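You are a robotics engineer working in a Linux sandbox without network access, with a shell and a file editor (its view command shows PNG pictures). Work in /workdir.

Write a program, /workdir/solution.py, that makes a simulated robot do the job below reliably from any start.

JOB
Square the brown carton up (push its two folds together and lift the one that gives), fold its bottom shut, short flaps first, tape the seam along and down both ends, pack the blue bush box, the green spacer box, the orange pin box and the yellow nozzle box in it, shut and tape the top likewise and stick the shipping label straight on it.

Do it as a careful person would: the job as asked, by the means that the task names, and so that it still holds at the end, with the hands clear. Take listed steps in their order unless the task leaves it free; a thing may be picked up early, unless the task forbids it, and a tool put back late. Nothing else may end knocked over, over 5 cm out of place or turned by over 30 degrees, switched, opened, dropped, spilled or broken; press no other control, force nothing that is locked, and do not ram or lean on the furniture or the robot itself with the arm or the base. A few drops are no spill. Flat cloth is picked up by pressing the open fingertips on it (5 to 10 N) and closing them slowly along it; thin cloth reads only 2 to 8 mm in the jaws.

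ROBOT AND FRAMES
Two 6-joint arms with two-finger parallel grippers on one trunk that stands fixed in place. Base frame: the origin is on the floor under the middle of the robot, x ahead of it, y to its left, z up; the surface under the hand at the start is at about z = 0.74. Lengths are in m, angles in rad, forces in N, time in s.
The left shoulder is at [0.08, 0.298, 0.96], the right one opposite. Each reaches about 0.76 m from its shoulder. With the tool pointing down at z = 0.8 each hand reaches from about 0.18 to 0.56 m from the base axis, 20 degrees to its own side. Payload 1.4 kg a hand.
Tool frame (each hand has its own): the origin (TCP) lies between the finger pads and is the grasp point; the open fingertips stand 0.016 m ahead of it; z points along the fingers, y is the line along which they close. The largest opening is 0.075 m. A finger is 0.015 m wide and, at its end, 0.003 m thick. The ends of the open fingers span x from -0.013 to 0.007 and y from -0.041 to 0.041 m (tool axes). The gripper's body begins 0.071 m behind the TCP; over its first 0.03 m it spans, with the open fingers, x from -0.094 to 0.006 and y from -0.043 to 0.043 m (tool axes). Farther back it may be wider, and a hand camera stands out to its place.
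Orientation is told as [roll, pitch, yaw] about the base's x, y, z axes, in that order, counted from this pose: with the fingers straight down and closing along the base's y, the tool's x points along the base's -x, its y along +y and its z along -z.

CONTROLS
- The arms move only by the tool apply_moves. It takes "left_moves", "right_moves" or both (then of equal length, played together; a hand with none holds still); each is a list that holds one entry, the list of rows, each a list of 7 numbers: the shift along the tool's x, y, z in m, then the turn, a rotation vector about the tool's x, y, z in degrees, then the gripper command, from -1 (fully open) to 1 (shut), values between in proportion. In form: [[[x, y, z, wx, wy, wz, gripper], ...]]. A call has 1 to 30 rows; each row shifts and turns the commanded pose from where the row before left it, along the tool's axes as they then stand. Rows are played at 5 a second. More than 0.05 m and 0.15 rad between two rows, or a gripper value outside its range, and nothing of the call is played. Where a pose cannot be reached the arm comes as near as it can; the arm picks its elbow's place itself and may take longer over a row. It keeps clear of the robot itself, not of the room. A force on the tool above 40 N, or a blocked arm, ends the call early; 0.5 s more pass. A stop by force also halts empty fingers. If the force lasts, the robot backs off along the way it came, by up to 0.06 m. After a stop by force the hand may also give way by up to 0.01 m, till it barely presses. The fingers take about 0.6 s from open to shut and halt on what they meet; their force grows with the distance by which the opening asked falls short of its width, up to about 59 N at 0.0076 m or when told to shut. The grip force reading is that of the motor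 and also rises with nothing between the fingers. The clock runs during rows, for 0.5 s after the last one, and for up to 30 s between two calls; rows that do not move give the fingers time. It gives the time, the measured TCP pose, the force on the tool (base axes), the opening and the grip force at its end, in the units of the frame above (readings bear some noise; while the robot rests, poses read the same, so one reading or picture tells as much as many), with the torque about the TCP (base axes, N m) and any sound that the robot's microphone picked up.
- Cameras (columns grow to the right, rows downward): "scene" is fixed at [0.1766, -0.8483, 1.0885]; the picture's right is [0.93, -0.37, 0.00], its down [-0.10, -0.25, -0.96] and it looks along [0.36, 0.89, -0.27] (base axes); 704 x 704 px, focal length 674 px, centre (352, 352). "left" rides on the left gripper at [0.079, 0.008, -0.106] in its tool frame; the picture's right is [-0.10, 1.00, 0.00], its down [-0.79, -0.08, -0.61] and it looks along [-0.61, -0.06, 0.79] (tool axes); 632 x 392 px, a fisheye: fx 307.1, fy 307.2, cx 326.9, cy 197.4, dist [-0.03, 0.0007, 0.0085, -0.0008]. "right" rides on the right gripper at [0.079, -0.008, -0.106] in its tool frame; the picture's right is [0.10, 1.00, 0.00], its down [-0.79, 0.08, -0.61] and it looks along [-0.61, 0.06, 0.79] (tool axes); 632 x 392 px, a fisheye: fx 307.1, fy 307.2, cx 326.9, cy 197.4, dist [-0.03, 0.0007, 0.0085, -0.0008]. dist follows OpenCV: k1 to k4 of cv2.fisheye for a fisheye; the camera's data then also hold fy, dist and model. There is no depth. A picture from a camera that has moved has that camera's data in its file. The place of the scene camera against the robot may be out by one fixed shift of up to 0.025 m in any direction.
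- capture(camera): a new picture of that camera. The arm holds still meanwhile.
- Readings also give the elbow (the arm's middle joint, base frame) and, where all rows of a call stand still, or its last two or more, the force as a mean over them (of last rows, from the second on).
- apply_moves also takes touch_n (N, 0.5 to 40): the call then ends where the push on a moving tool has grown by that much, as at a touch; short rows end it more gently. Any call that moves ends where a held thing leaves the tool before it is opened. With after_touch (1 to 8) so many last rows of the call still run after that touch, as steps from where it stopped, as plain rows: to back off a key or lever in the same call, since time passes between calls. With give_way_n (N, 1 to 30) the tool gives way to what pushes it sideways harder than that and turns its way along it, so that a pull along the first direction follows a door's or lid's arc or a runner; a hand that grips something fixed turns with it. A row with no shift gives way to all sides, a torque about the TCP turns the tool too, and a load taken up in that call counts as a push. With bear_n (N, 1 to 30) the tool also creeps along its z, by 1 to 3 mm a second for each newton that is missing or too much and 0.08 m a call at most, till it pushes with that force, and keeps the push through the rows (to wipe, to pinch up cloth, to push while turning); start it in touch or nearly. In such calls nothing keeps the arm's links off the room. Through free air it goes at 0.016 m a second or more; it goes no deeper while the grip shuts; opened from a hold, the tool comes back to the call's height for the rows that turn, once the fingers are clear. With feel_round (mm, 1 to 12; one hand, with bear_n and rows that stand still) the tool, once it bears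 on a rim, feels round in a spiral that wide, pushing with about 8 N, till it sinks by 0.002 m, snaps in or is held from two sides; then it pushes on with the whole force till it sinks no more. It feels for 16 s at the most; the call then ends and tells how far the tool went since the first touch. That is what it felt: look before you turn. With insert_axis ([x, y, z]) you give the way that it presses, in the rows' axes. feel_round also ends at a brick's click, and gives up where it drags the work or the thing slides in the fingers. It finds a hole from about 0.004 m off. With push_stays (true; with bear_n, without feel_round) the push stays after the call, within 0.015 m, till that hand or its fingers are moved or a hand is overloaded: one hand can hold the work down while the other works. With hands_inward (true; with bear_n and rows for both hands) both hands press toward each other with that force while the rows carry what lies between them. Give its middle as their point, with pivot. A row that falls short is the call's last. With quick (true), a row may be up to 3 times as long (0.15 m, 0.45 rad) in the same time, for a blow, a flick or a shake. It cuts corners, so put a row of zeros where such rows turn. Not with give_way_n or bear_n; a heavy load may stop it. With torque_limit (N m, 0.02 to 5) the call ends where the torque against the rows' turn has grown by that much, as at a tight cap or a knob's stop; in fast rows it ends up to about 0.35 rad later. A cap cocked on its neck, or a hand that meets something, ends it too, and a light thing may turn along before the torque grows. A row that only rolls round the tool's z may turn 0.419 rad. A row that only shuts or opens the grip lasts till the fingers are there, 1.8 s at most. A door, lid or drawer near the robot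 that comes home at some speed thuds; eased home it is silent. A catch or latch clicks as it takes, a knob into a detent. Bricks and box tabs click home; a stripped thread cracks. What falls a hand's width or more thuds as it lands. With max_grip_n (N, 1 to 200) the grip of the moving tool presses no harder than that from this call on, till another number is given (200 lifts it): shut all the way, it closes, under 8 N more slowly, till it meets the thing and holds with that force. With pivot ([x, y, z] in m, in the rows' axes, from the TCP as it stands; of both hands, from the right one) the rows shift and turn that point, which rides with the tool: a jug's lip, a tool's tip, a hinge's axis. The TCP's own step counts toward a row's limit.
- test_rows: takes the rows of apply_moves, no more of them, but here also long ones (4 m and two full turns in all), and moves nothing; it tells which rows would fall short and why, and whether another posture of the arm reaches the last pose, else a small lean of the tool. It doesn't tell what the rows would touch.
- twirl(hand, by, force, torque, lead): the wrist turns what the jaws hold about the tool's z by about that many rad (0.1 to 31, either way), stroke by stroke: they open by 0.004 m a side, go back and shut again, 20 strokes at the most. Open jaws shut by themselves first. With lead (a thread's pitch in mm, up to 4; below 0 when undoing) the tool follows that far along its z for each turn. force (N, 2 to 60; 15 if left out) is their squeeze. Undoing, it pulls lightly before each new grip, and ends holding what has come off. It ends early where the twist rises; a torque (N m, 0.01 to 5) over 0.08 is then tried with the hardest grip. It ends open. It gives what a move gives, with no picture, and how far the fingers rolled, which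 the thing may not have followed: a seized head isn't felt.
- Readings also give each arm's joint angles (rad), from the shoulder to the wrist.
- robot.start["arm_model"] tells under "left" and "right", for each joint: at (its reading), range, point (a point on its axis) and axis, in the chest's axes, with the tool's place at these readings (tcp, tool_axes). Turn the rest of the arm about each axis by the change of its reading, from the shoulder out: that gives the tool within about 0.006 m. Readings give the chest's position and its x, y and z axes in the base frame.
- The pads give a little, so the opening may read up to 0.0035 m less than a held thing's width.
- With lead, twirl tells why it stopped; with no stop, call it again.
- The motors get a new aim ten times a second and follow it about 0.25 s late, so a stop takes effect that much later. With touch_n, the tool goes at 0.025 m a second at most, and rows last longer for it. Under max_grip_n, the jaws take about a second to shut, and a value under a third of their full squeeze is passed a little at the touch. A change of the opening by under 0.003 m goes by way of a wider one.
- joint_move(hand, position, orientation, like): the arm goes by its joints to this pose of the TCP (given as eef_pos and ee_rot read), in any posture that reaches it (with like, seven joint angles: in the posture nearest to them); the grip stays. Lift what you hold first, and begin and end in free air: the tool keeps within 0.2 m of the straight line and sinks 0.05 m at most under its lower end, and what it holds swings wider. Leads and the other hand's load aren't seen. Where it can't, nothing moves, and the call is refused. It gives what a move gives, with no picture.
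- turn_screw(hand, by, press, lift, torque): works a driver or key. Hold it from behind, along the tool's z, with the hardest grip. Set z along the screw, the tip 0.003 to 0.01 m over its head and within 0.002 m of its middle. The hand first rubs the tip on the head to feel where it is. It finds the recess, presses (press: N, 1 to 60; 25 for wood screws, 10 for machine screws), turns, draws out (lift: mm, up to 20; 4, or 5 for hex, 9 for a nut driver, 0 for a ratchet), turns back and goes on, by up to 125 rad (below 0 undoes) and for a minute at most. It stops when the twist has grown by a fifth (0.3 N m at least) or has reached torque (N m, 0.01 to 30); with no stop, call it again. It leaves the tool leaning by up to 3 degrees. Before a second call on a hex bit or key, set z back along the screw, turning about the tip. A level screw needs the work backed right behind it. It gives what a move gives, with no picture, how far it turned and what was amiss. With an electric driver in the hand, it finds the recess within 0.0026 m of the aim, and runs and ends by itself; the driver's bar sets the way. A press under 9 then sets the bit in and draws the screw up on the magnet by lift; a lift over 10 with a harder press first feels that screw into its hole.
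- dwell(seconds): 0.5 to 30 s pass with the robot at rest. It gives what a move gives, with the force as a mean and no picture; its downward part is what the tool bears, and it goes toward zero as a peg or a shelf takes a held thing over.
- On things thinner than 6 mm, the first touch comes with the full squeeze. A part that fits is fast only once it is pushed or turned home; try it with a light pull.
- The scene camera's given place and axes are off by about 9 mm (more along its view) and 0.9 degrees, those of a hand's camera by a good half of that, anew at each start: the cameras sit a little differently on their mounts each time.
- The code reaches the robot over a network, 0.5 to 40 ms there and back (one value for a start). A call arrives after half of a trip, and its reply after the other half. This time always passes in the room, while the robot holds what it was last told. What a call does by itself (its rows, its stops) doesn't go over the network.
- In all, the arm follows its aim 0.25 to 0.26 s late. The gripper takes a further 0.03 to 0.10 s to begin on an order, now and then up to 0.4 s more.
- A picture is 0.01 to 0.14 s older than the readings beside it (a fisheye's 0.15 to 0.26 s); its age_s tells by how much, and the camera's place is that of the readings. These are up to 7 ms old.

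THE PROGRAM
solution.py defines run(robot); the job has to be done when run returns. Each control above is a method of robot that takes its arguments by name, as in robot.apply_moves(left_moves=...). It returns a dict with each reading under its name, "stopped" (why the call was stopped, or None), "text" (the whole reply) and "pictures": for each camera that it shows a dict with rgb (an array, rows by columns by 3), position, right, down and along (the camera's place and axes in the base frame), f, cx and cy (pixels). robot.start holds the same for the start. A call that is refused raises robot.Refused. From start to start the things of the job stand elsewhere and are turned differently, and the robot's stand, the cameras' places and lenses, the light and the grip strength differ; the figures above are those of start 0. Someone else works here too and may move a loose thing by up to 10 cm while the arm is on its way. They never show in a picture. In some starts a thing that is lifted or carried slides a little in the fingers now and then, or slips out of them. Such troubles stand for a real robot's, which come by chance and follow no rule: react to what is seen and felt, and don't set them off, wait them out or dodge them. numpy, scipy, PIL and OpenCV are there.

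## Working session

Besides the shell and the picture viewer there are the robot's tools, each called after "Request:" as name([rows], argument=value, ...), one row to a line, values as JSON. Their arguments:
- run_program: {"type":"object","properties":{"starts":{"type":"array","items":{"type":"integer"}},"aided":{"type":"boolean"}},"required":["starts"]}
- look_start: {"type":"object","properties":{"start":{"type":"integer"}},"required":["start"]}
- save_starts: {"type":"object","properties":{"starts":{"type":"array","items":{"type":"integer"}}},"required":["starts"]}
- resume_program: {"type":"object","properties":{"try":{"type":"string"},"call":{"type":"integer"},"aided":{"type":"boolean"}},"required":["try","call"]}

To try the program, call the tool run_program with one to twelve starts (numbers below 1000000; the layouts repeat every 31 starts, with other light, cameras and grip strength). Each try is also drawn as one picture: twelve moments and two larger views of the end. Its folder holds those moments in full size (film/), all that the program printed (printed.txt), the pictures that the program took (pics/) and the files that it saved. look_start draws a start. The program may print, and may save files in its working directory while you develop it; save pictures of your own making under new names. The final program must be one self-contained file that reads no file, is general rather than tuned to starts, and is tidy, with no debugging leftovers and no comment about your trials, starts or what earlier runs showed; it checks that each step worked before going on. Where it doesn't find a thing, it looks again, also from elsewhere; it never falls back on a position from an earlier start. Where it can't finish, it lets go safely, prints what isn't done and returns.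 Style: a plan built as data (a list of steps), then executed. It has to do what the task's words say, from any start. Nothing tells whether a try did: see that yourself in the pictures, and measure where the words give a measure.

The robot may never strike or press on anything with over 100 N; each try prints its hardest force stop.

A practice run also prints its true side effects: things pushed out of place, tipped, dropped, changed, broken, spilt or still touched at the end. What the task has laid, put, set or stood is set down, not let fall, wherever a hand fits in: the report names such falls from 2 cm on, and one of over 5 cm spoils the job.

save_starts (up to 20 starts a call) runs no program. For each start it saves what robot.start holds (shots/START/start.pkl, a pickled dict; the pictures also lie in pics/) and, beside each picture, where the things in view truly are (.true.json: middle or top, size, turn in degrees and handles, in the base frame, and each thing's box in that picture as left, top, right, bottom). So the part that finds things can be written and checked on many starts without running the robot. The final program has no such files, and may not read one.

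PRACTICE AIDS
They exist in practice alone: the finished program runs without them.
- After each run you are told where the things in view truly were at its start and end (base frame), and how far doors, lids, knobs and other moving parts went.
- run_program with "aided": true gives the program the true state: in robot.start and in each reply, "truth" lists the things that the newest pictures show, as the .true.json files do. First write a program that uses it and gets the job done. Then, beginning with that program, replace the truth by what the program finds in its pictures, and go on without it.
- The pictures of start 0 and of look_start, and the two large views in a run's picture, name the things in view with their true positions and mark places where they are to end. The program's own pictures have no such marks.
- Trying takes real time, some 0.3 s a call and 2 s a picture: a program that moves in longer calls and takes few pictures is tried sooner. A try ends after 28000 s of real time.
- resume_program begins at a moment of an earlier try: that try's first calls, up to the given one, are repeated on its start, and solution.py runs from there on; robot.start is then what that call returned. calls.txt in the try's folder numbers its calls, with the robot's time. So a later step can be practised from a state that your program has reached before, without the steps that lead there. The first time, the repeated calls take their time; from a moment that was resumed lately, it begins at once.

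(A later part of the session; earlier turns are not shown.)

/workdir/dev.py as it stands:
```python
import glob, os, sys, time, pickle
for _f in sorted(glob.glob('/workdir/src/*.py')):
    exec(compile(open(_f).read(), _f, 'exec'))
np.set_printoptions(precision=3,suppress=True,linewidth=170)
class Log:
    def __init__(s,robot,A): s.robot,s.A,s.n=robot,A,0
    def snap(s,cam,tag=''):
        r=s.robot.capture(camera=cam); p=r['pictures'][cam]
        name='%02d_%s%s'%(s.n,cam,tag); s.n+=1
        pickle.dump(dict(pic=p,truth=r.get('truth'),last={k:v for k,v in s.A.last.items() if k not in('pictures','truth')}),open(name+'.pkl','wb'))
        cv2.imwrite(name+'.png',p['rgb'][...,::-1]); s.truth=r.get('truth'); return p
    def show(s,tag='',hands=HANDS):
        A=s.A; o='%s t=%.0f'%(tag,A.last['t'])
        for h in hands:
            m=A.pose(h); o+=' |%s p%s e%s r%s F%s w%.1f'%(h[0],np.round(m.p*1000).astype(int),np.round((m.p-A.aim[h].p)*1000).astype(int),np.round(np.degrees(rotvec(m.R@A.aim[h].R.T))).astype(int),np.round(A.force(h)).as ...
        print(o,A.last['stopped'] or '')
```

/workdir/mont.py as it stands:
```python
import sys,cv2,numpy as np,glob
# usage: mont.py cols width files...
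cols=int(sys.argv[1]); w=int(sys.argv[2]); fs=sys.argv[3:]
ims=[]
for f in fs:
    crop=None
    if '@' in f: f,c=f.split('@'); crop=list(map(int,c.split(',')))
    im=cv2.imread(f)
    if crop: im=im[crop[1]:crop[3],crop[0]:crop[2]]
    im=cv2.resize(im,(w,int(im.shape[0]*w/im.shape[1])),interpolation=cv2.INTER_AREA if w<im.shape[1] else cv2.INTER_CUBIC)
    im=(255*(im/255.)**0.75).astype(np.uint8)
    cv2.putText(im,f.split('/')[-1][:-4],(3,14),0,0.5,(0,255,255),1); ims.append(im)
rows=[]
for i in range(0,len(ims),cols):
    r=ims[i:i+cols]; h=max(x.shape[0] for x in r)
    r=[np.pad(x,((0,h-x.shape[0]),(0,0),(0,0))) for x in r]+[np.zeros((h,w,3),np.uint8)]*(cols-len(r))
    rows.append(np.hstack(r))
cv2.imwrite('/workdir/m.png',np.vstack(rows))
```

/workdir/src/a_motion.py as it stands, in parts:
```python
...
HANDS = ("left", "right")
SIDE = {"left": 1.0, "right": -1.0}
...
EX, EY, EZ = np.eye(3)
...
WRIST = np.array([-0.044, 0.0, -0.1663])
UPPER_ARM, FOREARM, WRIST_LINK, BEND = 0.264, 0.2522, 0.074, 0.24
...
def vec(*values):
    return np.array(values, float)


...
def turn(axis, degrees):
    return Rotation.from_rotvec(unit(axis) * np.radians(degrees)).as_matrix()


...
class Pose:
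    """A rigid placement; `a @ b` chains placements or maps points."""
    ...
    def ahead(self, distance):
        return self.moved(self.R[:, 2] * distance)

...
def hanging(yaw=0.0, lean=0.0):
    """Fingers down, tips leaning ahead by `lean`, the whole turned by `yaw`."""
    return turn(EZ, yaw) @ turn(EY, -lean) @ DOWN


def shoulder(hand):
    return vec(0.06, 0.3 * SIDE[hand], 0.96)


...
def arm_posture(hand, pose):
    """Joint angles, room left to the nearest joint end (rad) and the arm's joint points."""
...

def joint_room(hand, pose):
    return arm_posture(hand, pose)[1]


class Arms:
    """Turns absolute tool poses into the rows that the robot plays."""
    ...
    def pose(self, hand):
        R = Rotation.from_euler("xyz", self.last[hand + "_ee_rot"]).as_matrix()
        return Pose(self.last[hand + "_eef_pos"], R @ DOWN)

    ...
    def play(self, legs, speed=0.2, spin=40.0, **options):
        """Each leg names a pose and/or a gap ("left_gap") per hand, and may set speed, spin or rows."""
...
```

View /workdir/m1.png

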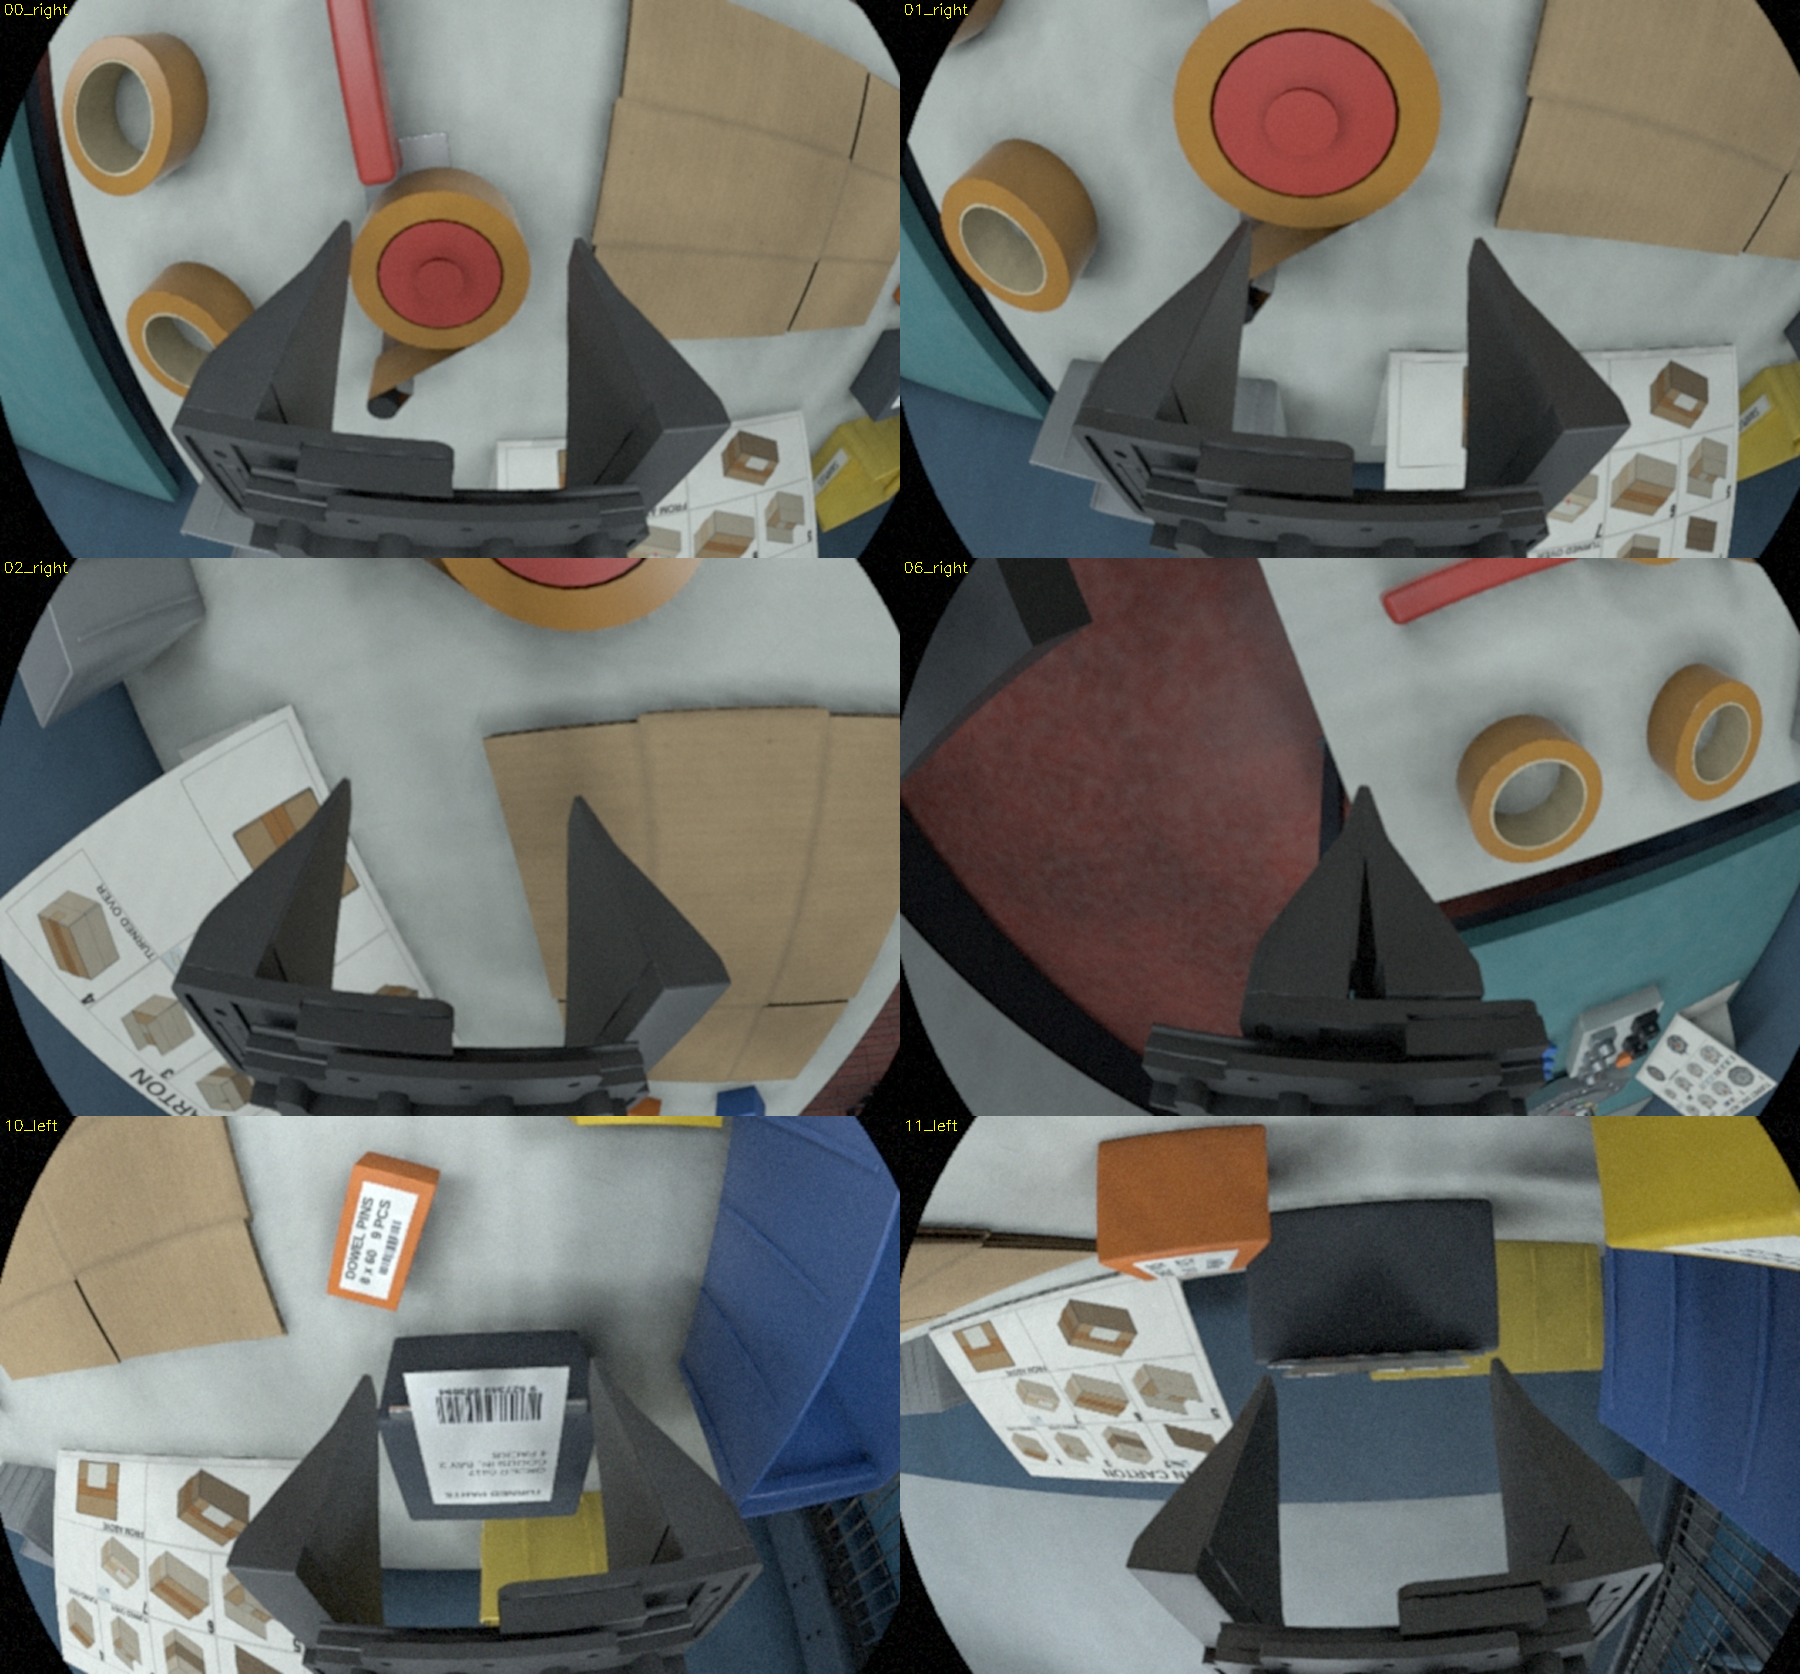

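View /workdir/m.png

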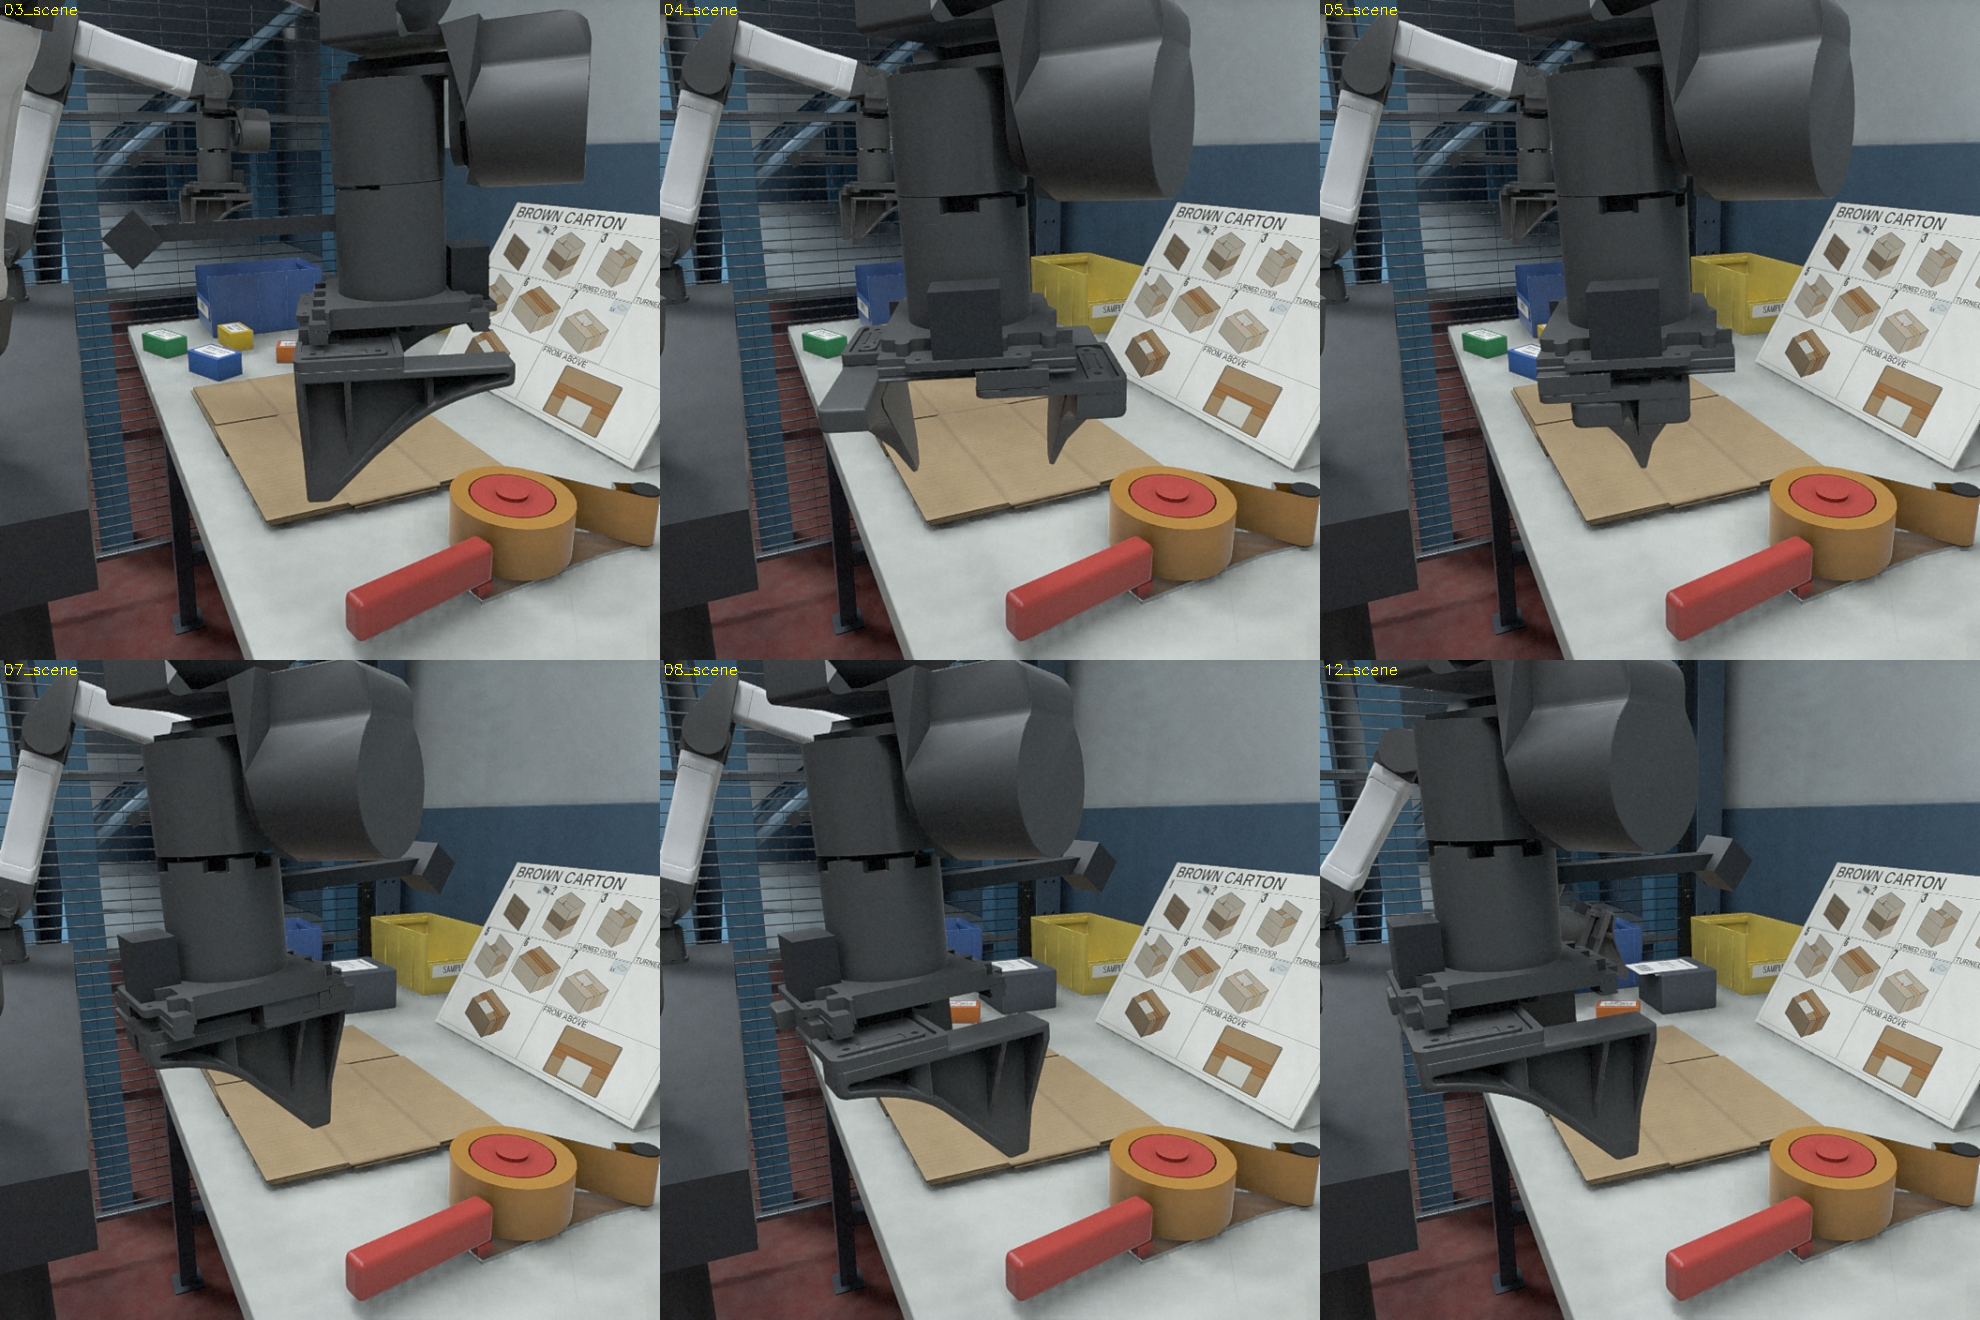

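```bash
cd /workdir; python3 - <<'E'
s=open('src/a_motion.py').read()
s=s.replace('''def joint_room(hand, pose):''','''def arm_pose(hand, q):
    """The tool pose at the given joint angles."""
    lean = np.degrees(np.pi - q[1] - q[2] - q[3])
    R = hanging(np.degrees(-SIDE[hand] * q[0]), lean)
    out = turn(EZ, np.degrees(-SIDE[hand] * q[0])) @ EX
    wrist = shoulder(hand) + 0.02 * out + WRIST_LINK * R[:, 2]
    for length, rise in ((UPPER_ARM, np.pi / 2 - q[1]), (FOREARM, np.pi / 2 - q[1] - q[2] + BEND)):
        wrist += length * (out * np.cos(rise) + EZ * np.sin(rise))
    R = R @ turn(EX, -SIDE[hand] * np.degrees(q[4] - np.pi / 2)) @ turn(EZ, -SIDE[hand] * np.degrees(q[5]))
    return Pose(wrist - R @ WRIST, R)


def joint_room(hand, pose):''')
s+='''
    def swing(self, speed=0.3, spin=42.0, **goals):
        """Free move along straight lines in joint space; `goals` as in a leg."""
        ends = {h: (arm_posture(h, self.aim[h])[0], arm_posture(h, goals[h])[0]) for h in HANDS if h in goals}
        count = max(2, int(np.ceil(max(np.abs(b - a).max() for a, b in ends.values()) / 0.11)))
        legs = [{**goals, **{h: arm_pose(h, a + (b - a) * i / count) for h, (a, b) in ends.items()}}
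                for i in range(1, count + 1)]
        return self.play(legs, speed=speed, spin=spin)
'''
open('src/a_motion.py','w').write(s)
E
cat >> dev.py <<'E'
    def carton(s,tag=''):
        T={x['name']:x for x in s.A.last.get('truth') or []}
        o=tag+' '
        for n,x in T.items():
            if n=='brown carton inside': o+='in%s y%s '%(x['top'],x['yaw'])
            elif n=='brown carton': o+='c%s t%s '%(x['centre'],x['tilt'])
        o+=' '.join('%s=%.0f'%(''.join(w[0] for w in n.split()[2:]),x['now']) for n,x in sorted(T.items()) if 'now' in x)
        print(o)
_play=Arms.play
def _checked(self,legs,**k):
    for leg in legs:
        for h in HANDS:
            if h in leg and joint_room(h,leg[h])<0.0: print('UNREACH',h,leg[h].p,arm_posture(h,leg[h])[:2])
    r=_play(self,legs,**k)
    for l in self.last['text'].split('\n'):
        if not l.startswith(('left_','right_','t:','chest')) and 'joints allow' not in l: print('   NOTE',l[:200])
    return r
Arms.play=_checked
E
cat > t1.py <<'E'
from dev import *
for h in HANDS:
    q=vec(.3,.6,1.3,.5,1.0,.8); print(arm_posture(h,arm_pose(h,q))[0])
E
python3 t1.py
cat > solution.py <<'E'
import sys; sys.path.insert(0,'/workdir')
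from dev import *
def tip(p,R): return Pose(p,R).ahead(-0.016)
def run(robot):
    A=Arms(robot); L=Log(robot,A)
    RL=lambda t:turn(EX,-t)@hanging(0,5); RR=lambda t:turn(EX,t)@hanging(0,5)
    A.swing(left=tip([.45,.087,.82],RL(10)),right=tip([.45,-.35,.82],RR(45)),left_gap=0,right_gap=0); L.show()
    A.play([dict(left=tip([.45,.087,.741],RL(10)),right=tip([.45,-.35,.743],RR(45)))],speed=.08); L.show(); L.snap('scene');L.snap('right');L.snap('left')
    A.play([dict(left=tip([.45,.079,.741],RL(10)),right=tip([.45,-.325,.743],RR(45)))],speed=.03); L.show(); L.carton()
    def at(a,r=.15): 
        return dict(left=tip([.45,.079,.742],RL(max(10,a-60))),right=tip([.45,-.169-r*np.cos(np.radians(a)),.741+r*np.sin(np.radians(a))],RR(max(35,min(60,110-a)))))
    A.play([dict(right=tip([.45,-.32,.76],RR(50)))],speed=.03); L.show(); L.carton()
    A.play([at(a) for a in (20,30,45)],speed=.08); L.show(); L.carton(); L.snap('scene')
    A.play([at(a) for a in (60,75,90)],speed=.08); L.show(); L.carton(); L.snap('scene')
    A.play([at(a) for a in (75,60,45)],speed=.08); L.show(); L.carton(); L.snap('scene')
    A.play([at(a) for a in (60,75,90,105,115)],speed=.08); L.show(); L.carton(); L.snap('scene')
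    A.play([at(a) for a in (105,90,75,60)],speed=.08); L.show(); L.carton(); L.snap('scene')
    A.last=robot.dwell(seconds=5); L.carton()
E
```

```text
[0.3 0.6 1.3 0.5 1.  0.8]
[0.3 0.6 1.3 0.5 1.  0.8]
```

Request:
run_program(starts=[0], aided=true)

```text
start 0: the program ran to its end; ended at 26 s after 18 calls; force stops 0; side effects: none; picture: runs/005_start0/film.png
truly, at the start (base frame, m): brown carton middle [0.45, -0.045, 0.742], turned -90.0 degrees; blue bush box middle [0.367, 0.144, 0.759], turned -154.0 degrees; brown carton inside top [0.405, -0.045, 0.828], turned -90.0 degrees; green spacer box middle [0.307, 0.296, 0.757], turned -155.0 degrees; orange pin box middle [0.516, 0.154, 0.755], turned 67.0 degrees; yellow nozzle box middle [0.435, 0.281, 0.758], turned -174.0 degrees; shipping label middle [0.62, 0.205, 0.815], turned -90.0 degrees; brown carton front bottom flap middle [0.356, -0.045, 0.742], turned to 0.0 degrees (shut 90.0, open 0.0); brown carton left bottom flap middle [0.36, -0.01, 0.749], turned to 0.0 degrees (shut 90.0, open 0.0); brown carton back bottom flap middle [0.356, -0.215, 0.752], turned to 0.0 degrees (shut 90.0, open 0.0); brown carton left wall middle [0.45, -0.01, 0.749], turned to 2.0 degrees (shut 90.0, open 0.0); brown carton right bottom flap middle [0.36, -0.25, 0.745], turned to -0.0 degrees (shut 90.0, open 0.0); brown carton back wall middle [0.45, -0.215, 0.752], turned to 178.0 degrees (shut 90.0, open 0.0); notes bin middle [0.52, 0.415, 0.802], turned -90.0 degrees; brown carton right wall middle [0.45, -0.25, 0.745], turned to 2.0 degrees (shut 90.0, open 0.0); brown carton left top flap middle [0.54, -0.01, 0.749], turned to 0.0 degrees (shut 90.0, open 0.0)
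truly, at the end (base frame, m): brown carton middle [0.45, -0.045, 0.742], turned -90.0 degrees; blue bush box middle [0.367, 0.144, 0.759], turned -154.0 degrees; brown carton inside top [0.405, -0.045, 0.828], turned -90.0 degrees; green spacer box middle [0.307, 0.296, 0.757], turned -155.0 degrees; orange pin box middle [0.519, 0.153, 0.755], turned 66.0 degrees; yellow nozzle box middle [0.435, 0.281, 0.758], turned -174.0 degrees; shipping label middle [0.62, 0.205, 0.815], turned -90.0 degrees; brown carton left wall middle [0.45, -0.01, 0.749], turned to 2.0 degrees (shut 90.0, open 0.0); brown carton left top flap middle [0.54, -0.01, 0.749], turned to 0.0 degrees (shut 90.0, open 0.0); brown carton left bottom flap middle [0.36, -0.01, 0.749], turned to 0.0 degrees (shut 90.0, open 0.0); brown carton right wall middle [0.45, -0.25, 0.745], turned to 2.0 degrees (shut 90.0, open 0.0); brown carton back wall middle [0.45, -0.215, 0.752], turned to 178.0 degrees (shut 90.0, open 0.0); brown carton right bottom flap middle [0.36, -0.25, 0.745], turned to -0.0 degrees (shut 90.0, open 0.0); brown carton front bottom flap middle [0.356, -0.045, 0.742], turned to 0.0 degrees (shut 90.0, open 0.0); brown carton right top flap middle [0.54, -0.25, 0.745], turned to -0.0 degrees (shut 90.0, open 0.0); brown carton back bottom flap middle [0.356, -0.215, 0.752], turned to 0.0 degrees (shut 90.0, open 0.0)
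truly, parts that move: brown carton front bottom flap turns from 90 (shut) to 0 (open) degrees: 0 at the start, 0 to 0 on the way, 0 at the end; brown carton left bottom flap turns from 90 (shut) to 0 (open) degrees: 0 at the start, 0 to 0 on the way, 0 at the end; brown carton back bottom flap turns from 90 (shut) to 0 (open) degrees: 0 at the start, 0 to 0 on the way, 0 at the end; brown carton left wall turns from 90 (shut) to 0 (open) degrees: 2 at the start, 2 to 2 on the way, 2 at the end; brown carton right bottom flap turns from 90 (shut) to 0 (open) degrees: -0 at the start, -0 to -0 on the way, -0 at the end; brown carton back wall turns from 90 (shut) to 0 (open) degrees: 178 at the start, 178 to 178 on the way, 178 at the end; brown carton right wall turns from 90 (shut) to 0 (open) degrees: 2 at the start, 2 to 2 on the way, 2 at the end; brown carton left top flap turns from 90 (shut) to 0 (open) degrees: 0 at the start, 0 to 0 on the way, 0 at the end
 t=3 |l p[449  91 836] e[0 1 1] r[0 0 0] F[-1  1  0] w0.0 |r p[ 447 -361  830] e[-1  1 -1] r[0 0 0] F[-4  3  0] w0.0 
 t=4 |l p[449  90 758] e[1 0 1] r[0 0 0] F[0 0 2] w0.0 |r p[ 451 -355  776] e[ 2  7 22] r[ 4  0 -1] F[-3 -2 24] w0.0 
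 t=6 |l p[449  82 758] e[1 0 1] r[0 0 0] F[-2  0  0] w0.0 |r p[ 457 -335  772] e[ 9  1 18] r[ 3 -3  0] F[-2 -7 21] w0.0 
 c[0.45, -0.045, 0.742] t0 in[0.405, -0.045, 0.828] y-90.0 bbf=0 btf=0 bw=178 lbf=0 ltf=0 lw=2 rbf=-0 rw=2
 t=7 |l p[449  82 758] e[1 0 1] r[0 0 0] F[-2  1  0] w0.0 |r p[ 458 -334  778] e[ 9 -1  8] r[ 0 -3 -1] F[ 0 -3  9] w0.0 
 c[0.45, -0.045, 0.742] t0 in[0.405, -0.045, 0.828] y-90.0 bbf=0 btf=0 bw=178 lbf=0 ltf=0 lw=2 rbf=-0 rw=2
 t=9 |l p[450  81 758] e[1 0 0] r[0 0 0] F[-2  1  0] w0.0 |r p[ 448 -289  854] e[-1  0 -1] r[0 0 0] F[ 4 -2 -1] w0.0 
 c[0.45, -0.045, 0.742] t0 in[0.405, -0.045, 0.828] y-90.0 bbf=0 btf=0 bw=178 fbf=0 lbf=0 ltf=0 lw=2 rbf=-0 rw=2
 t=11 |l p[449  87 756] e[0 0 0] r[0 0 0] F[ 3 -2 -1] w0.0 |r p[ 449 -178  903] e[ 0  0 -1] r[0 0 0] F[4 0 0] w0.0 
 c[0.45, -0.045, 0.742] t0 in[0.405, -0.045, 0.828] y-90.0 bbf=0 btf=0 bw=178 fbf=0 lbf=0 ltf=0 lw=2 rbf=-0 rw=2
 t=14 |l p[450  81 759] e[1 0 1] r[0 0 0] F[-2  1  1] w0.0 |r p[ 449 -289  853] e[ 0  0 -2] r[-1  0  0] F[-4  1  1] w0.0 
 c[0.45, -0.045, 0.742] t0 in[0.405, -0.045, 0.828] y-90.0 bbf=0 btf=0 bw=178 lbf=0 ltf=0 lw=2 rbf=-0 rtf=-0 rw=2
 t=17 |l p[450  87 764] e[ 1 -5 13] r[-3 -1 -1] F[-4  1 15] w0.0 |r p[ 450 -115  891] e[1 0 1] r[0 0 0] F[-1  0  1] w0.0 
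 c[0.45, -0.045, 0.742] t0 in[0.405, -0.045, 0.828] y-90.0 bbf=0 btf=0 bw=178 fbf=0 lbf=0 ltf=0 lw=2 rbf=-0 rw=2
 t=20 |l p[449  81 758] e[ 1 -1  1] r[0 0 0] F[0 0 0] w0.0 |r p[ 448 -256  880] e[-1  0 -1] r[0 0 0] F[-3  1  1] w0.0 
 c[0.45, -0.045, 0.742] t0 in[0.405, -0.045, 0.828] y-90.0 bbf=0 bw=178 fbf=0 lbf=0 ltf=0 lw=2 rbf=-0 rtf=-0 rw=2
 c[0.45, -0.045, 0.742] t0 in[0.405, -0.045, 0.828] y-90.0 bbf=0 bw=178 fbf=0 lbf=0 ltf=0 lw=2 rbf=-0 rtf=-0 rw=2
```

```bash
cd /workdir/runs/005_start0; python3 ../../mont.py 2 700 00_scene.png@200,300,704,620 01_right.png
```

```text
(no output)
```

View /workdir/m.png

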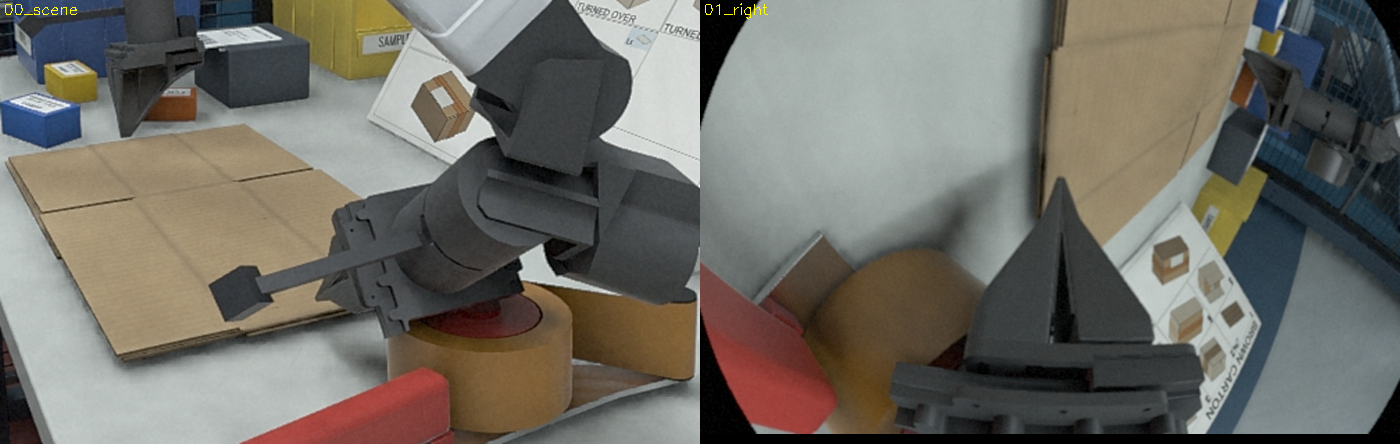

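```bash
cd /workdir; cat > solution.py <<'E'
import sys; sys.path.insert(0,'/workdir')
from dev import *
def tip(p,R): return Pose(p,R).ahead(-0.016)
def run(robot):
    A=Arms(robot); L=Log(robot,A)
    RL=lambda t:turn(EX,-t)@hanging(0,5); RR=lambda t:turn(EX,t)@hanging(0,5)
    X=.44
    A.swing(left=tip([X,.087,.82],RL(10)),right=tip([X,-.35,.82],RR(20)),left_gap=0,right_gap=0)
    A.play([dict(left=tip([X,.087,.741],RL(10)),right=tip([X,-.35,.741],RR(20)))],speed=.08); L.show(); L.snap('scene');L.snap('right');L.snap('left')
    A.play([dict(left=tip([X,.075,.741],RL(10)),right=tip([X,-.33,.741],RR(20)))],speed=.03); L.show(); L.carton()
    def at(a,r=.158): 
        return dict(left=tip([X,.077,.742],RL(min(35,max(10,a-60)))),right=tip([X,-.169-r*np.cos(np.radians(a)),.738+r*np.sin(np.radians(a))],RR(min(35,20+a))))
    A.play([at(5),at(10)],speed=.03); L.show(); L.carton()
    A.play([at(a) for a in (20,30,45)],speed=.08); L.show(); L.carton(); L.snap('scene')
    A.play([at(a) for a in (60,75,90)],speed=.08); L.show(); L.carton(); L.snap('scene')
    A.play([at(a) for a in (75,60,45)],speed=.08); L.carton(); L.snap('scene')
    A.play([at(a) for a in (60,75,90,105,115)],speed=.08); L.show(); L.carton(); L.snap('scene')
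    A.play([at(a) for a in (105,90,75,60)],speed=.08); L.carton(); L.snap('scene')
    A.last=robot.dwell(seconds=5); L.carton()
E
```

```text
(no output)
```

Request:
run_program(starts=[0], aided=true)

```text
start 0: the program ran to its end; ended at 25 s after 18 calls; force stops 0; side effects: none; picture: runs/006_start0/film.png
truly, at the start (base frame, m): brown carton middle [0.45, -0.045, 0.742], turned -90.0 degrees; blue bush box middle [0.367, 0.144, 0.759], turned -154.0 degrees; brown carton inside top [0.405, -0.045, 0.828], turned -90.0 degrees; green spacer box middle [0.307, 0.296, 0.757], turned -155.0 degrees; orange pin box middle [0.516, 0.154, 0.755], turned 67.0 degrees; yellow nozzle box middle [0.435, 0.281, 0.758], turned -174.0 degrees; shipping label middle [0.62, 0.205, 0.815], turned -90.0 degrees; brown carton front bottom flap middle [0.356, -0.045, 0.742], turned to 0.0 degrees (shut 90.0, open 0.0); brown carton left bottom flap middle [0.36, -0.01, 0.749], turned to 0.0 degrees (shut 90.0, open 0.0); brown carton back bottom flap middle [0.356, -0.215, 0.752], turned to 0.0 degrees (shut 90.0, open 0.0); brown carton left wall middle [0.45, -0.01, 0.749], turned to 2.0 degrees (shut 90.0, open 0.0); brown carton right bottom flap middle [0.36, -0.25, 0.745], turned to -0.0 degrees (shut 90.0, open 0.0); brown carton back wall middle [0.45, -0.215, 0.752], turned to 178.0 degrees (shut 90.0, open 0.0); notes bin middle [0.52, 0.415, 0.802], turned -90.0 degrees; brown carton right wall middle [0.45, -0.25, 0.745], turned to 2.0 degrees (shut 90.0, open 0.0); brown carton left top flap middle [0.54, -0.01, 0.749], turned to 0.0 degrees (shut 90.0, open 0.0)
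truly, at the end (base frame, m): brown carton middle [0.451, -0.04, 0.742], turned -90.0 degrees; blue bush box middle [0.367, 0.144, 0.759], turned -154.0 degrees; brown carton inside top [0.406, -0.04, 0.828], turned -90.0 degrees; green spacer box middle [0.307, 0.296, 0.757], turned -155.0 degrees; orange pin box middle [0.516, 0.154, 0.755], turned 67.0 degrees; yellow nozzle box middle [0.435, 0.281, 0.758], turned -174.0 degrees; shipping label middle [0.62, 0.205, 0.815], turned -90.0 degrees; brown carton left wall middle [0.451, -0.005, 0.749], turned to 2.0 degrees (shut 90.0, open 0.0); brown carton left bottom flap middle [0.361, -0.005, 0.749], turned to 0.0 degrees (shut 90.0, open 0.0); brown carton left top flap middle [0.541, -0.004, 0.749], turned to 0.0 degrees (shut 90.0, open 0.0); brown carton right wall middle [0.451, -0.245, 0.745], turned to 2.0 degrees (shut 90.0, open 0.0); brown carton back wall middle [0.451, -0.21, 0.752], turned to 178.0 degrees (shut 90.0, open 0.0); brown carton front bottom flap middle [0.357, -0.04, 0.742], turned to 0.0 degrees (shut 90.0, open 0.0); brown carton front top flap middle [0.545, -0.039, 0.742], turned to 0.0 degrees (shut 90.0, open 0.0); brown carton right bottom flap middle [0.362, -0.245, 0.745], turned to -0.0 degrees (shut 90.0, open 0.0); brown carton back bottom flap middle [0.358, -0.21, 0.752], turned to 0.0 degrees (shut 90.0, open 0.0)
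truly, parts that move: brown carton front bottom flap turns from 90 (shut) to 0 (open) degrees: 0 at the start, 0 to 0 on the way, 0 at the end; brown carton left bottom flap turns from 90 (shut) to 0 (open) degrees: 0 at the start, 0 to 0 on the way, 0 at the end; brown carton back bottom flap turns from 90 (shut) to 0 (open) degrees: 0 at the start, 0 to 0 on the way, 0 at the end; brown carton left wall turns from 90 (shut) to 0 (open) degrees: 2 at the start, 2 to 2 on the way, 2 at the end; brown carton right bottom flap turns from 90 (shut) to 0 (open) degrees: -0 at the start, -0 to -0 on the way, -0 at the end; brown carton back wall turns from 90 (shut) to 0 (open) degrees: 178 at the start, 178 to 178 on the way, 178 at the end; brown carton right wall turns from 90 (shut) to 0 (open) degrees: 2 at the start, 2 to 2 on the way, 2 at the end; brown carton left top flap turns from 90 (shut) to 0 (open) degrees: 0 at the start, 0 to 0 on the way, 0 at the end
 t=4 |l p[439  90 758] e[1 0 1] r[0 0 0] F[1 1 1] w0.0 |r p[ 440 -355  758] e[1 0 2] r[0 0 0] F[-1  1  3] w0.0 
 t=5 |l p[440  78 757] e[1 0 0] r[0 0 0] F[-4  2  1] w0.0 |r p[ 439 -336  756] e[ 0 -1  0] r[0 0 0] F[ 2 -1 -1] w0.0 
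 c[0.45, -0.042, 0.742] t0 in[0.406, -0.042, 0.828] y-90.0 bbf=0 bw=178 lbf=0 ltf=0 lw=2 rbf=-0 rtf=-0 rw=2
 t=7 |l p[439  80 758] e[1 0 0] r[0 0 0] F[-1 -1 -1] w0.0 |r p[ 440 -332  780] e[1 0 1] r[0 0 0] F[-2  1  2] w0.0 
 c[0.451, -0.038, 0.742] t0 in[0.406, -0.038, 0.828] y-90.0 bw=178 fbf=0 lbf=0 ltf=0 lw=2 rbf=-0 rtf=-0 rw=2
 t=9 |l p[440  80 758] e[1 0 0] r[0 0 0] F[ 1  0 -1] w0.0 |r p[ 438 -291  861] e[ 0 -1 -1] r[0 0 0] F[ 2 -1 -1] w0.0 
 c[0.451, -0.038, 0.742] t0 in[0.406, -0.038, 0.828] y-90.0 bbf=0 bw=178 fbf=0 lbf=0 ltf=0 lw=2 rbf=-0 rtf=-0 rw=2
 t=11 |l p[439  85 756] e[0 0 0] r[0 0 0] F[-4  1  2] w0.0 |r p[ 438 -179  908] e[-1 -1 -1] r[0 0 0] F[ 2 -1  1] w0.0 
 c[0.451, -0.038, 0.742] t0 in[0.406, -0.038, 0.828] y-90.0 bbf=0 btf=0 bw=178 fbf=0 lbf=0 ltf=0 lw=2 rbf=-0 rw=2
 c[0.451, -0.038, 0.742] t0 in[0.406, -0.038, 0.828] y-90.0 bbf=0 bw=178 fbf=0 lbf=0 ltf=0 lw=2 rbf=-0 rtf=-0 rw=2
 t=17 |l p[440  86 754] e[ 1  0 -1] r[0 0 0] F[0 0 0] w0.0 |r p[ 439 -111  893] e[ 0  0 -1] r[0 0 0] F[-4 -2 -1] w0.0 
 c[0.451, -0.04, 0.742] t0 in[0.406, -0.04, 0.828] y-90.0 bbf=0 btf=0 bw=178 fbf=0 lbf=0 ltf=0 lw=2 rbf=-0 rw=2
 c[0.451, -0.04, 0.742] t0 in[0.406, -0.04, 0.828] y-90.0 bbf=0 bw=178 fbf=0 lbf=0 ltf=0 lw=2 rbf=-0 rtf=-0 rw=2
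 c[0.451, -0.04, 0.742] t0 in[0.406, -0.04, 0.828] y-90.0 bbf=0 bw=178 fbf=0 lbf=0 ltf=0 lw=2 rbf=-0 rtf=-0 rw=2
```

```bash
cd /workdir; cat > src/b_camera.py <<'E'


class View:
    """One picture with its camera model; `pose` maps camera axes (right, down, along) to the base."""

    def __init__(self, picture):
        self.rgb = np.asarray(picture["rgb"])
        axes = np.column_stack([picture["right"], picture["down"], picture["along"]])
        self.pose = Pose(picture["position"], Rotation.from_matrix(axes).as_matrix())
        self.focal = vec(picture["f"], picture.get("fy", picture["f"]))
        self.centre = vec(picture["cx"], picture["cy"]) - 0.5
        self.dist = picture.get("dist")

    def _bend(self, theta):
        return theta * (1 + sum(k * theta ** (2 * i + 2) for i, k in enumerate(self.dist)))

    def project(self, points, pose=None):
        c = (pose or self.pose).inv() @ points
        if self.dist is None:
            return c[..., :2] / np.maximum(c[..., 2:], 1e-3) * self.focal + self.centre
        r = np.linalg.norm(c[..., :2], axis=-1, keepdims=True) + 1e-12
        return c[..., :2] / r * self._bend(np.arctan2(r, c[..., 2:])) * self.focal + self.centre

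    def rays(self, pixels):
        m = (np.asarray(pixels, float) - self.centre) / self.focal
        r = np.linalg.norm(m, axis=-1, keepdims=True) + 1e-12
        theta = np.arctan(r)
        if self.dist is not None:
            theta = r.copy()
            for _ in range(6):
                theta += r - self._bend(theta)
        return np.concatenate([m / r * np.sin(theta), np.cos(theta)], -1) @ self.pose.R.T

    def on_level(self, pixels, z):
        d = self.rays(pixels)
        return self.pose.p + d * (z - self.pose.p[2]) / np.minimum(d[..., 2:], -1e-3)

    def inside(self, pixels, margin=2):
        h, w = self.rgb.shape[:2]
        ok = np.all((pixels >= margin) & (pixels <= vec(w - 1 - margin, h - 1 - margin)), -1)
        if self.dist is not None:
            ok &= np.linalg.norm(pixels - self.centre, axis=-1) < 1.03 * self.focal[0]
        return ok
E
cat >> dev.py <<'E'
def load(f):
    d=pickle.load(open(f,'rb'))
    class R: start=d['last']
    return View(d['pic']),Arms(R),{x['name']:x for x in d['truth'] or []}
def draw(im,v,pts,col=(0,255,0),s=1,closed=False,pose=None):
    pts=np.array(pts,float)
    if closed: pts=np.vstack([pts,pts[:1]])
    P=np.vstack([np.linspace(a,b,12) for a,b in zip(pts[:-1],pts[1:])])
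    uv=(v.project(P,pose)+.5)*s-.5
    cv2.polylines(im,[np.round(np.clip(uv,-5000,5000)*8).astype(np.int32)],False,col,1,cv2.LINE_AA,3)
def canvas(v,s=1): return cv2.resize(np.ascontiguousarray(v.rgb[...,::-1]),None,fx=s,fy=s,interpolation=cv2.INTER_CUBIC)
E
cat > t1.py <<'E'
from dev import *
for n in ['00_scene','01_right','02_left']:
    v,A,T=load(f'runs/006_start0/{n}.pkl'); im=canvas(v,2)
    draw(im,v,[[.316,.075,.747],[.584,.075,.747],[.584,-.335,.753],[.316,-.335,.753]],s=2,closed=True)
    for h in HANDS:
        draw(im,v,A.pose(h)@np.array([[.007,0,-.055],[.004,0,.016],[-.008,0,.016],[-.094,0,-.055]]),(0,0,255),2,True)
    cv2.imwrite(f'/tmp/{n}.png',im)
E
python3 t1.py; python3 mont.py 2 900 /tmp/00_scene.png@380,500,1200,1150 /tmp/01_right.png /tmp/02_left.png
```

```text
(no output)
```

View /workdir/m.png

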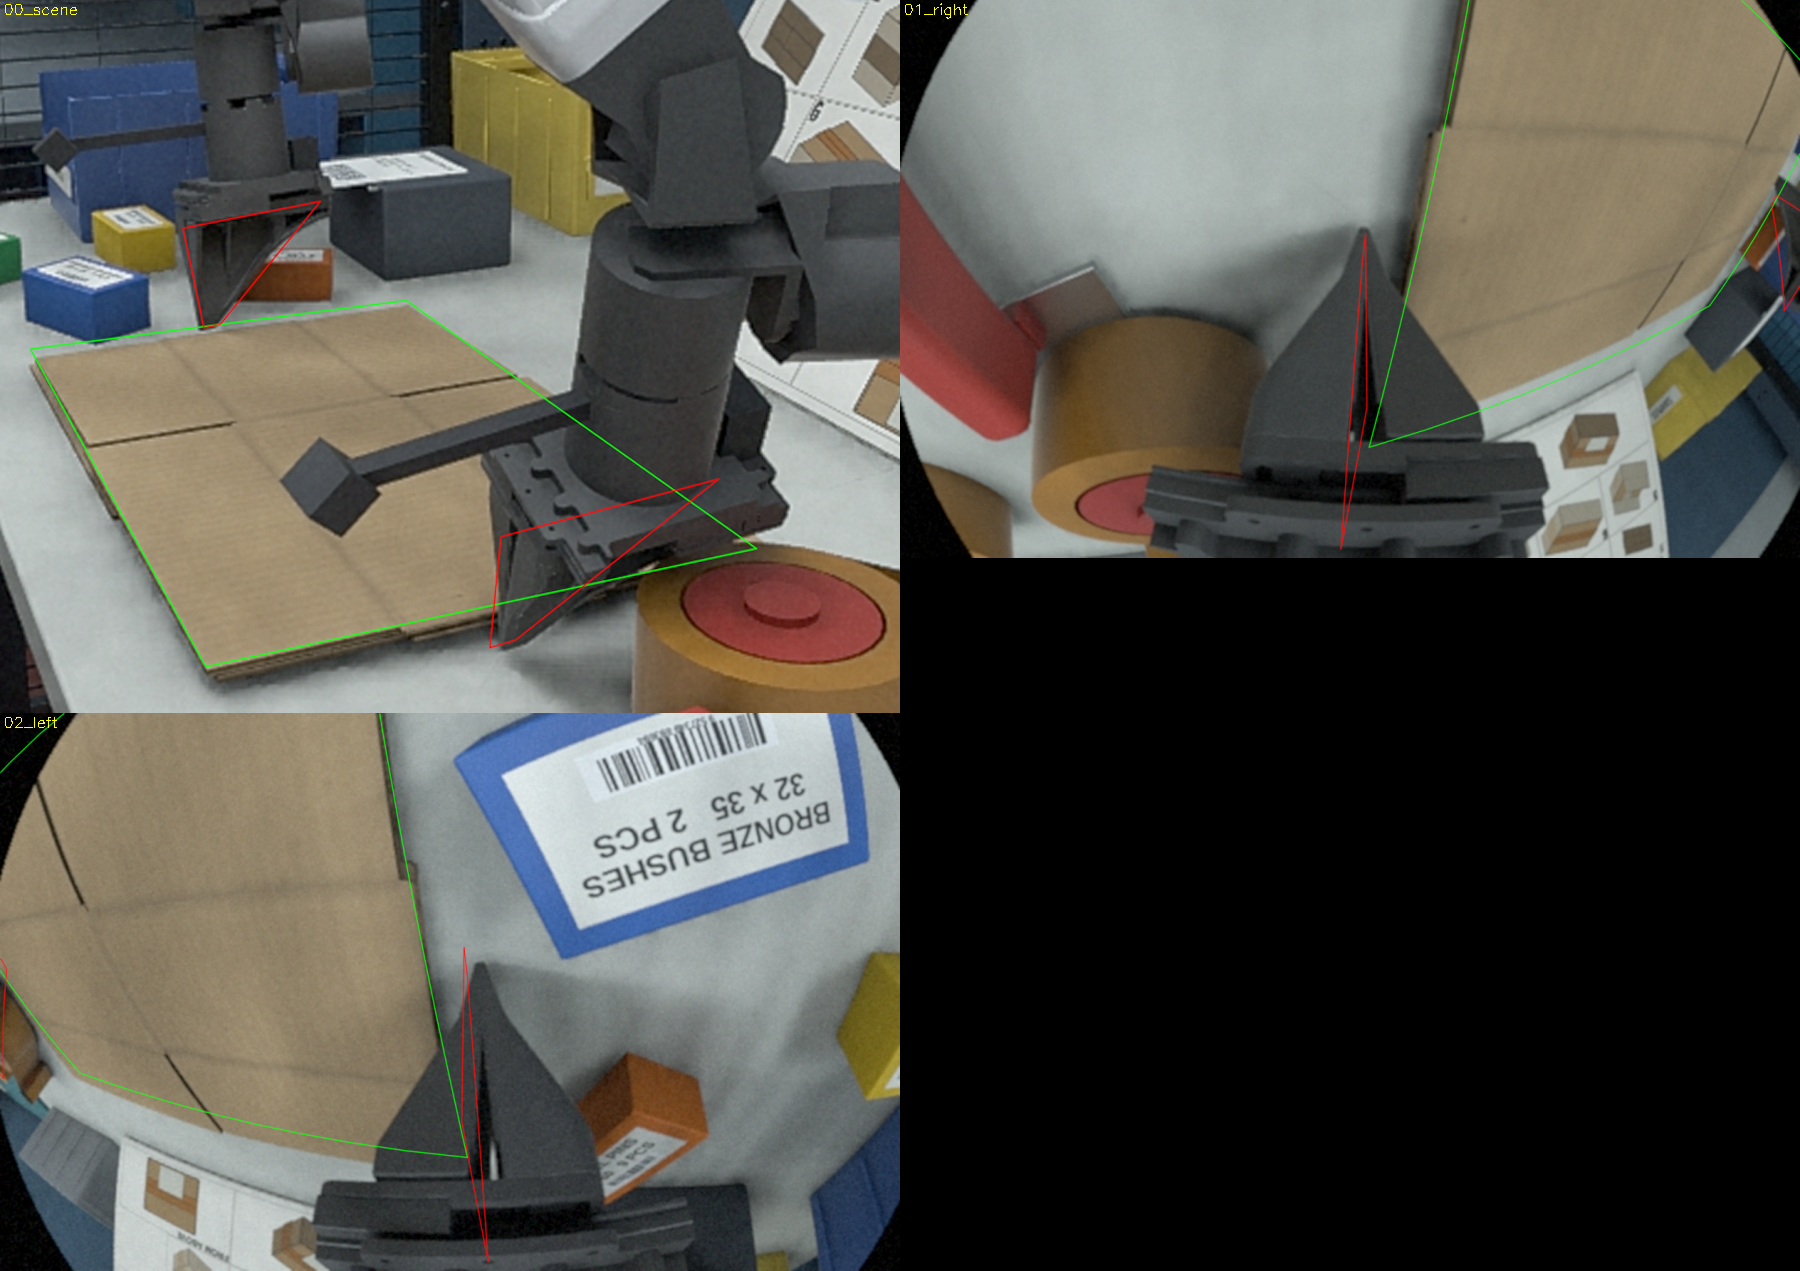

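```bash
cd /workdir; sed -i 's/\[X,.075,.741\]/[X,.060,.740]/; s/\[X,.077,.742\]/[X,.060+min(a,30)*.0003,.740]/; s/; L.snap(.scene.);L.snap(.right.);L.snap(.left.)//' solution.py
```

```text
(no output)
```

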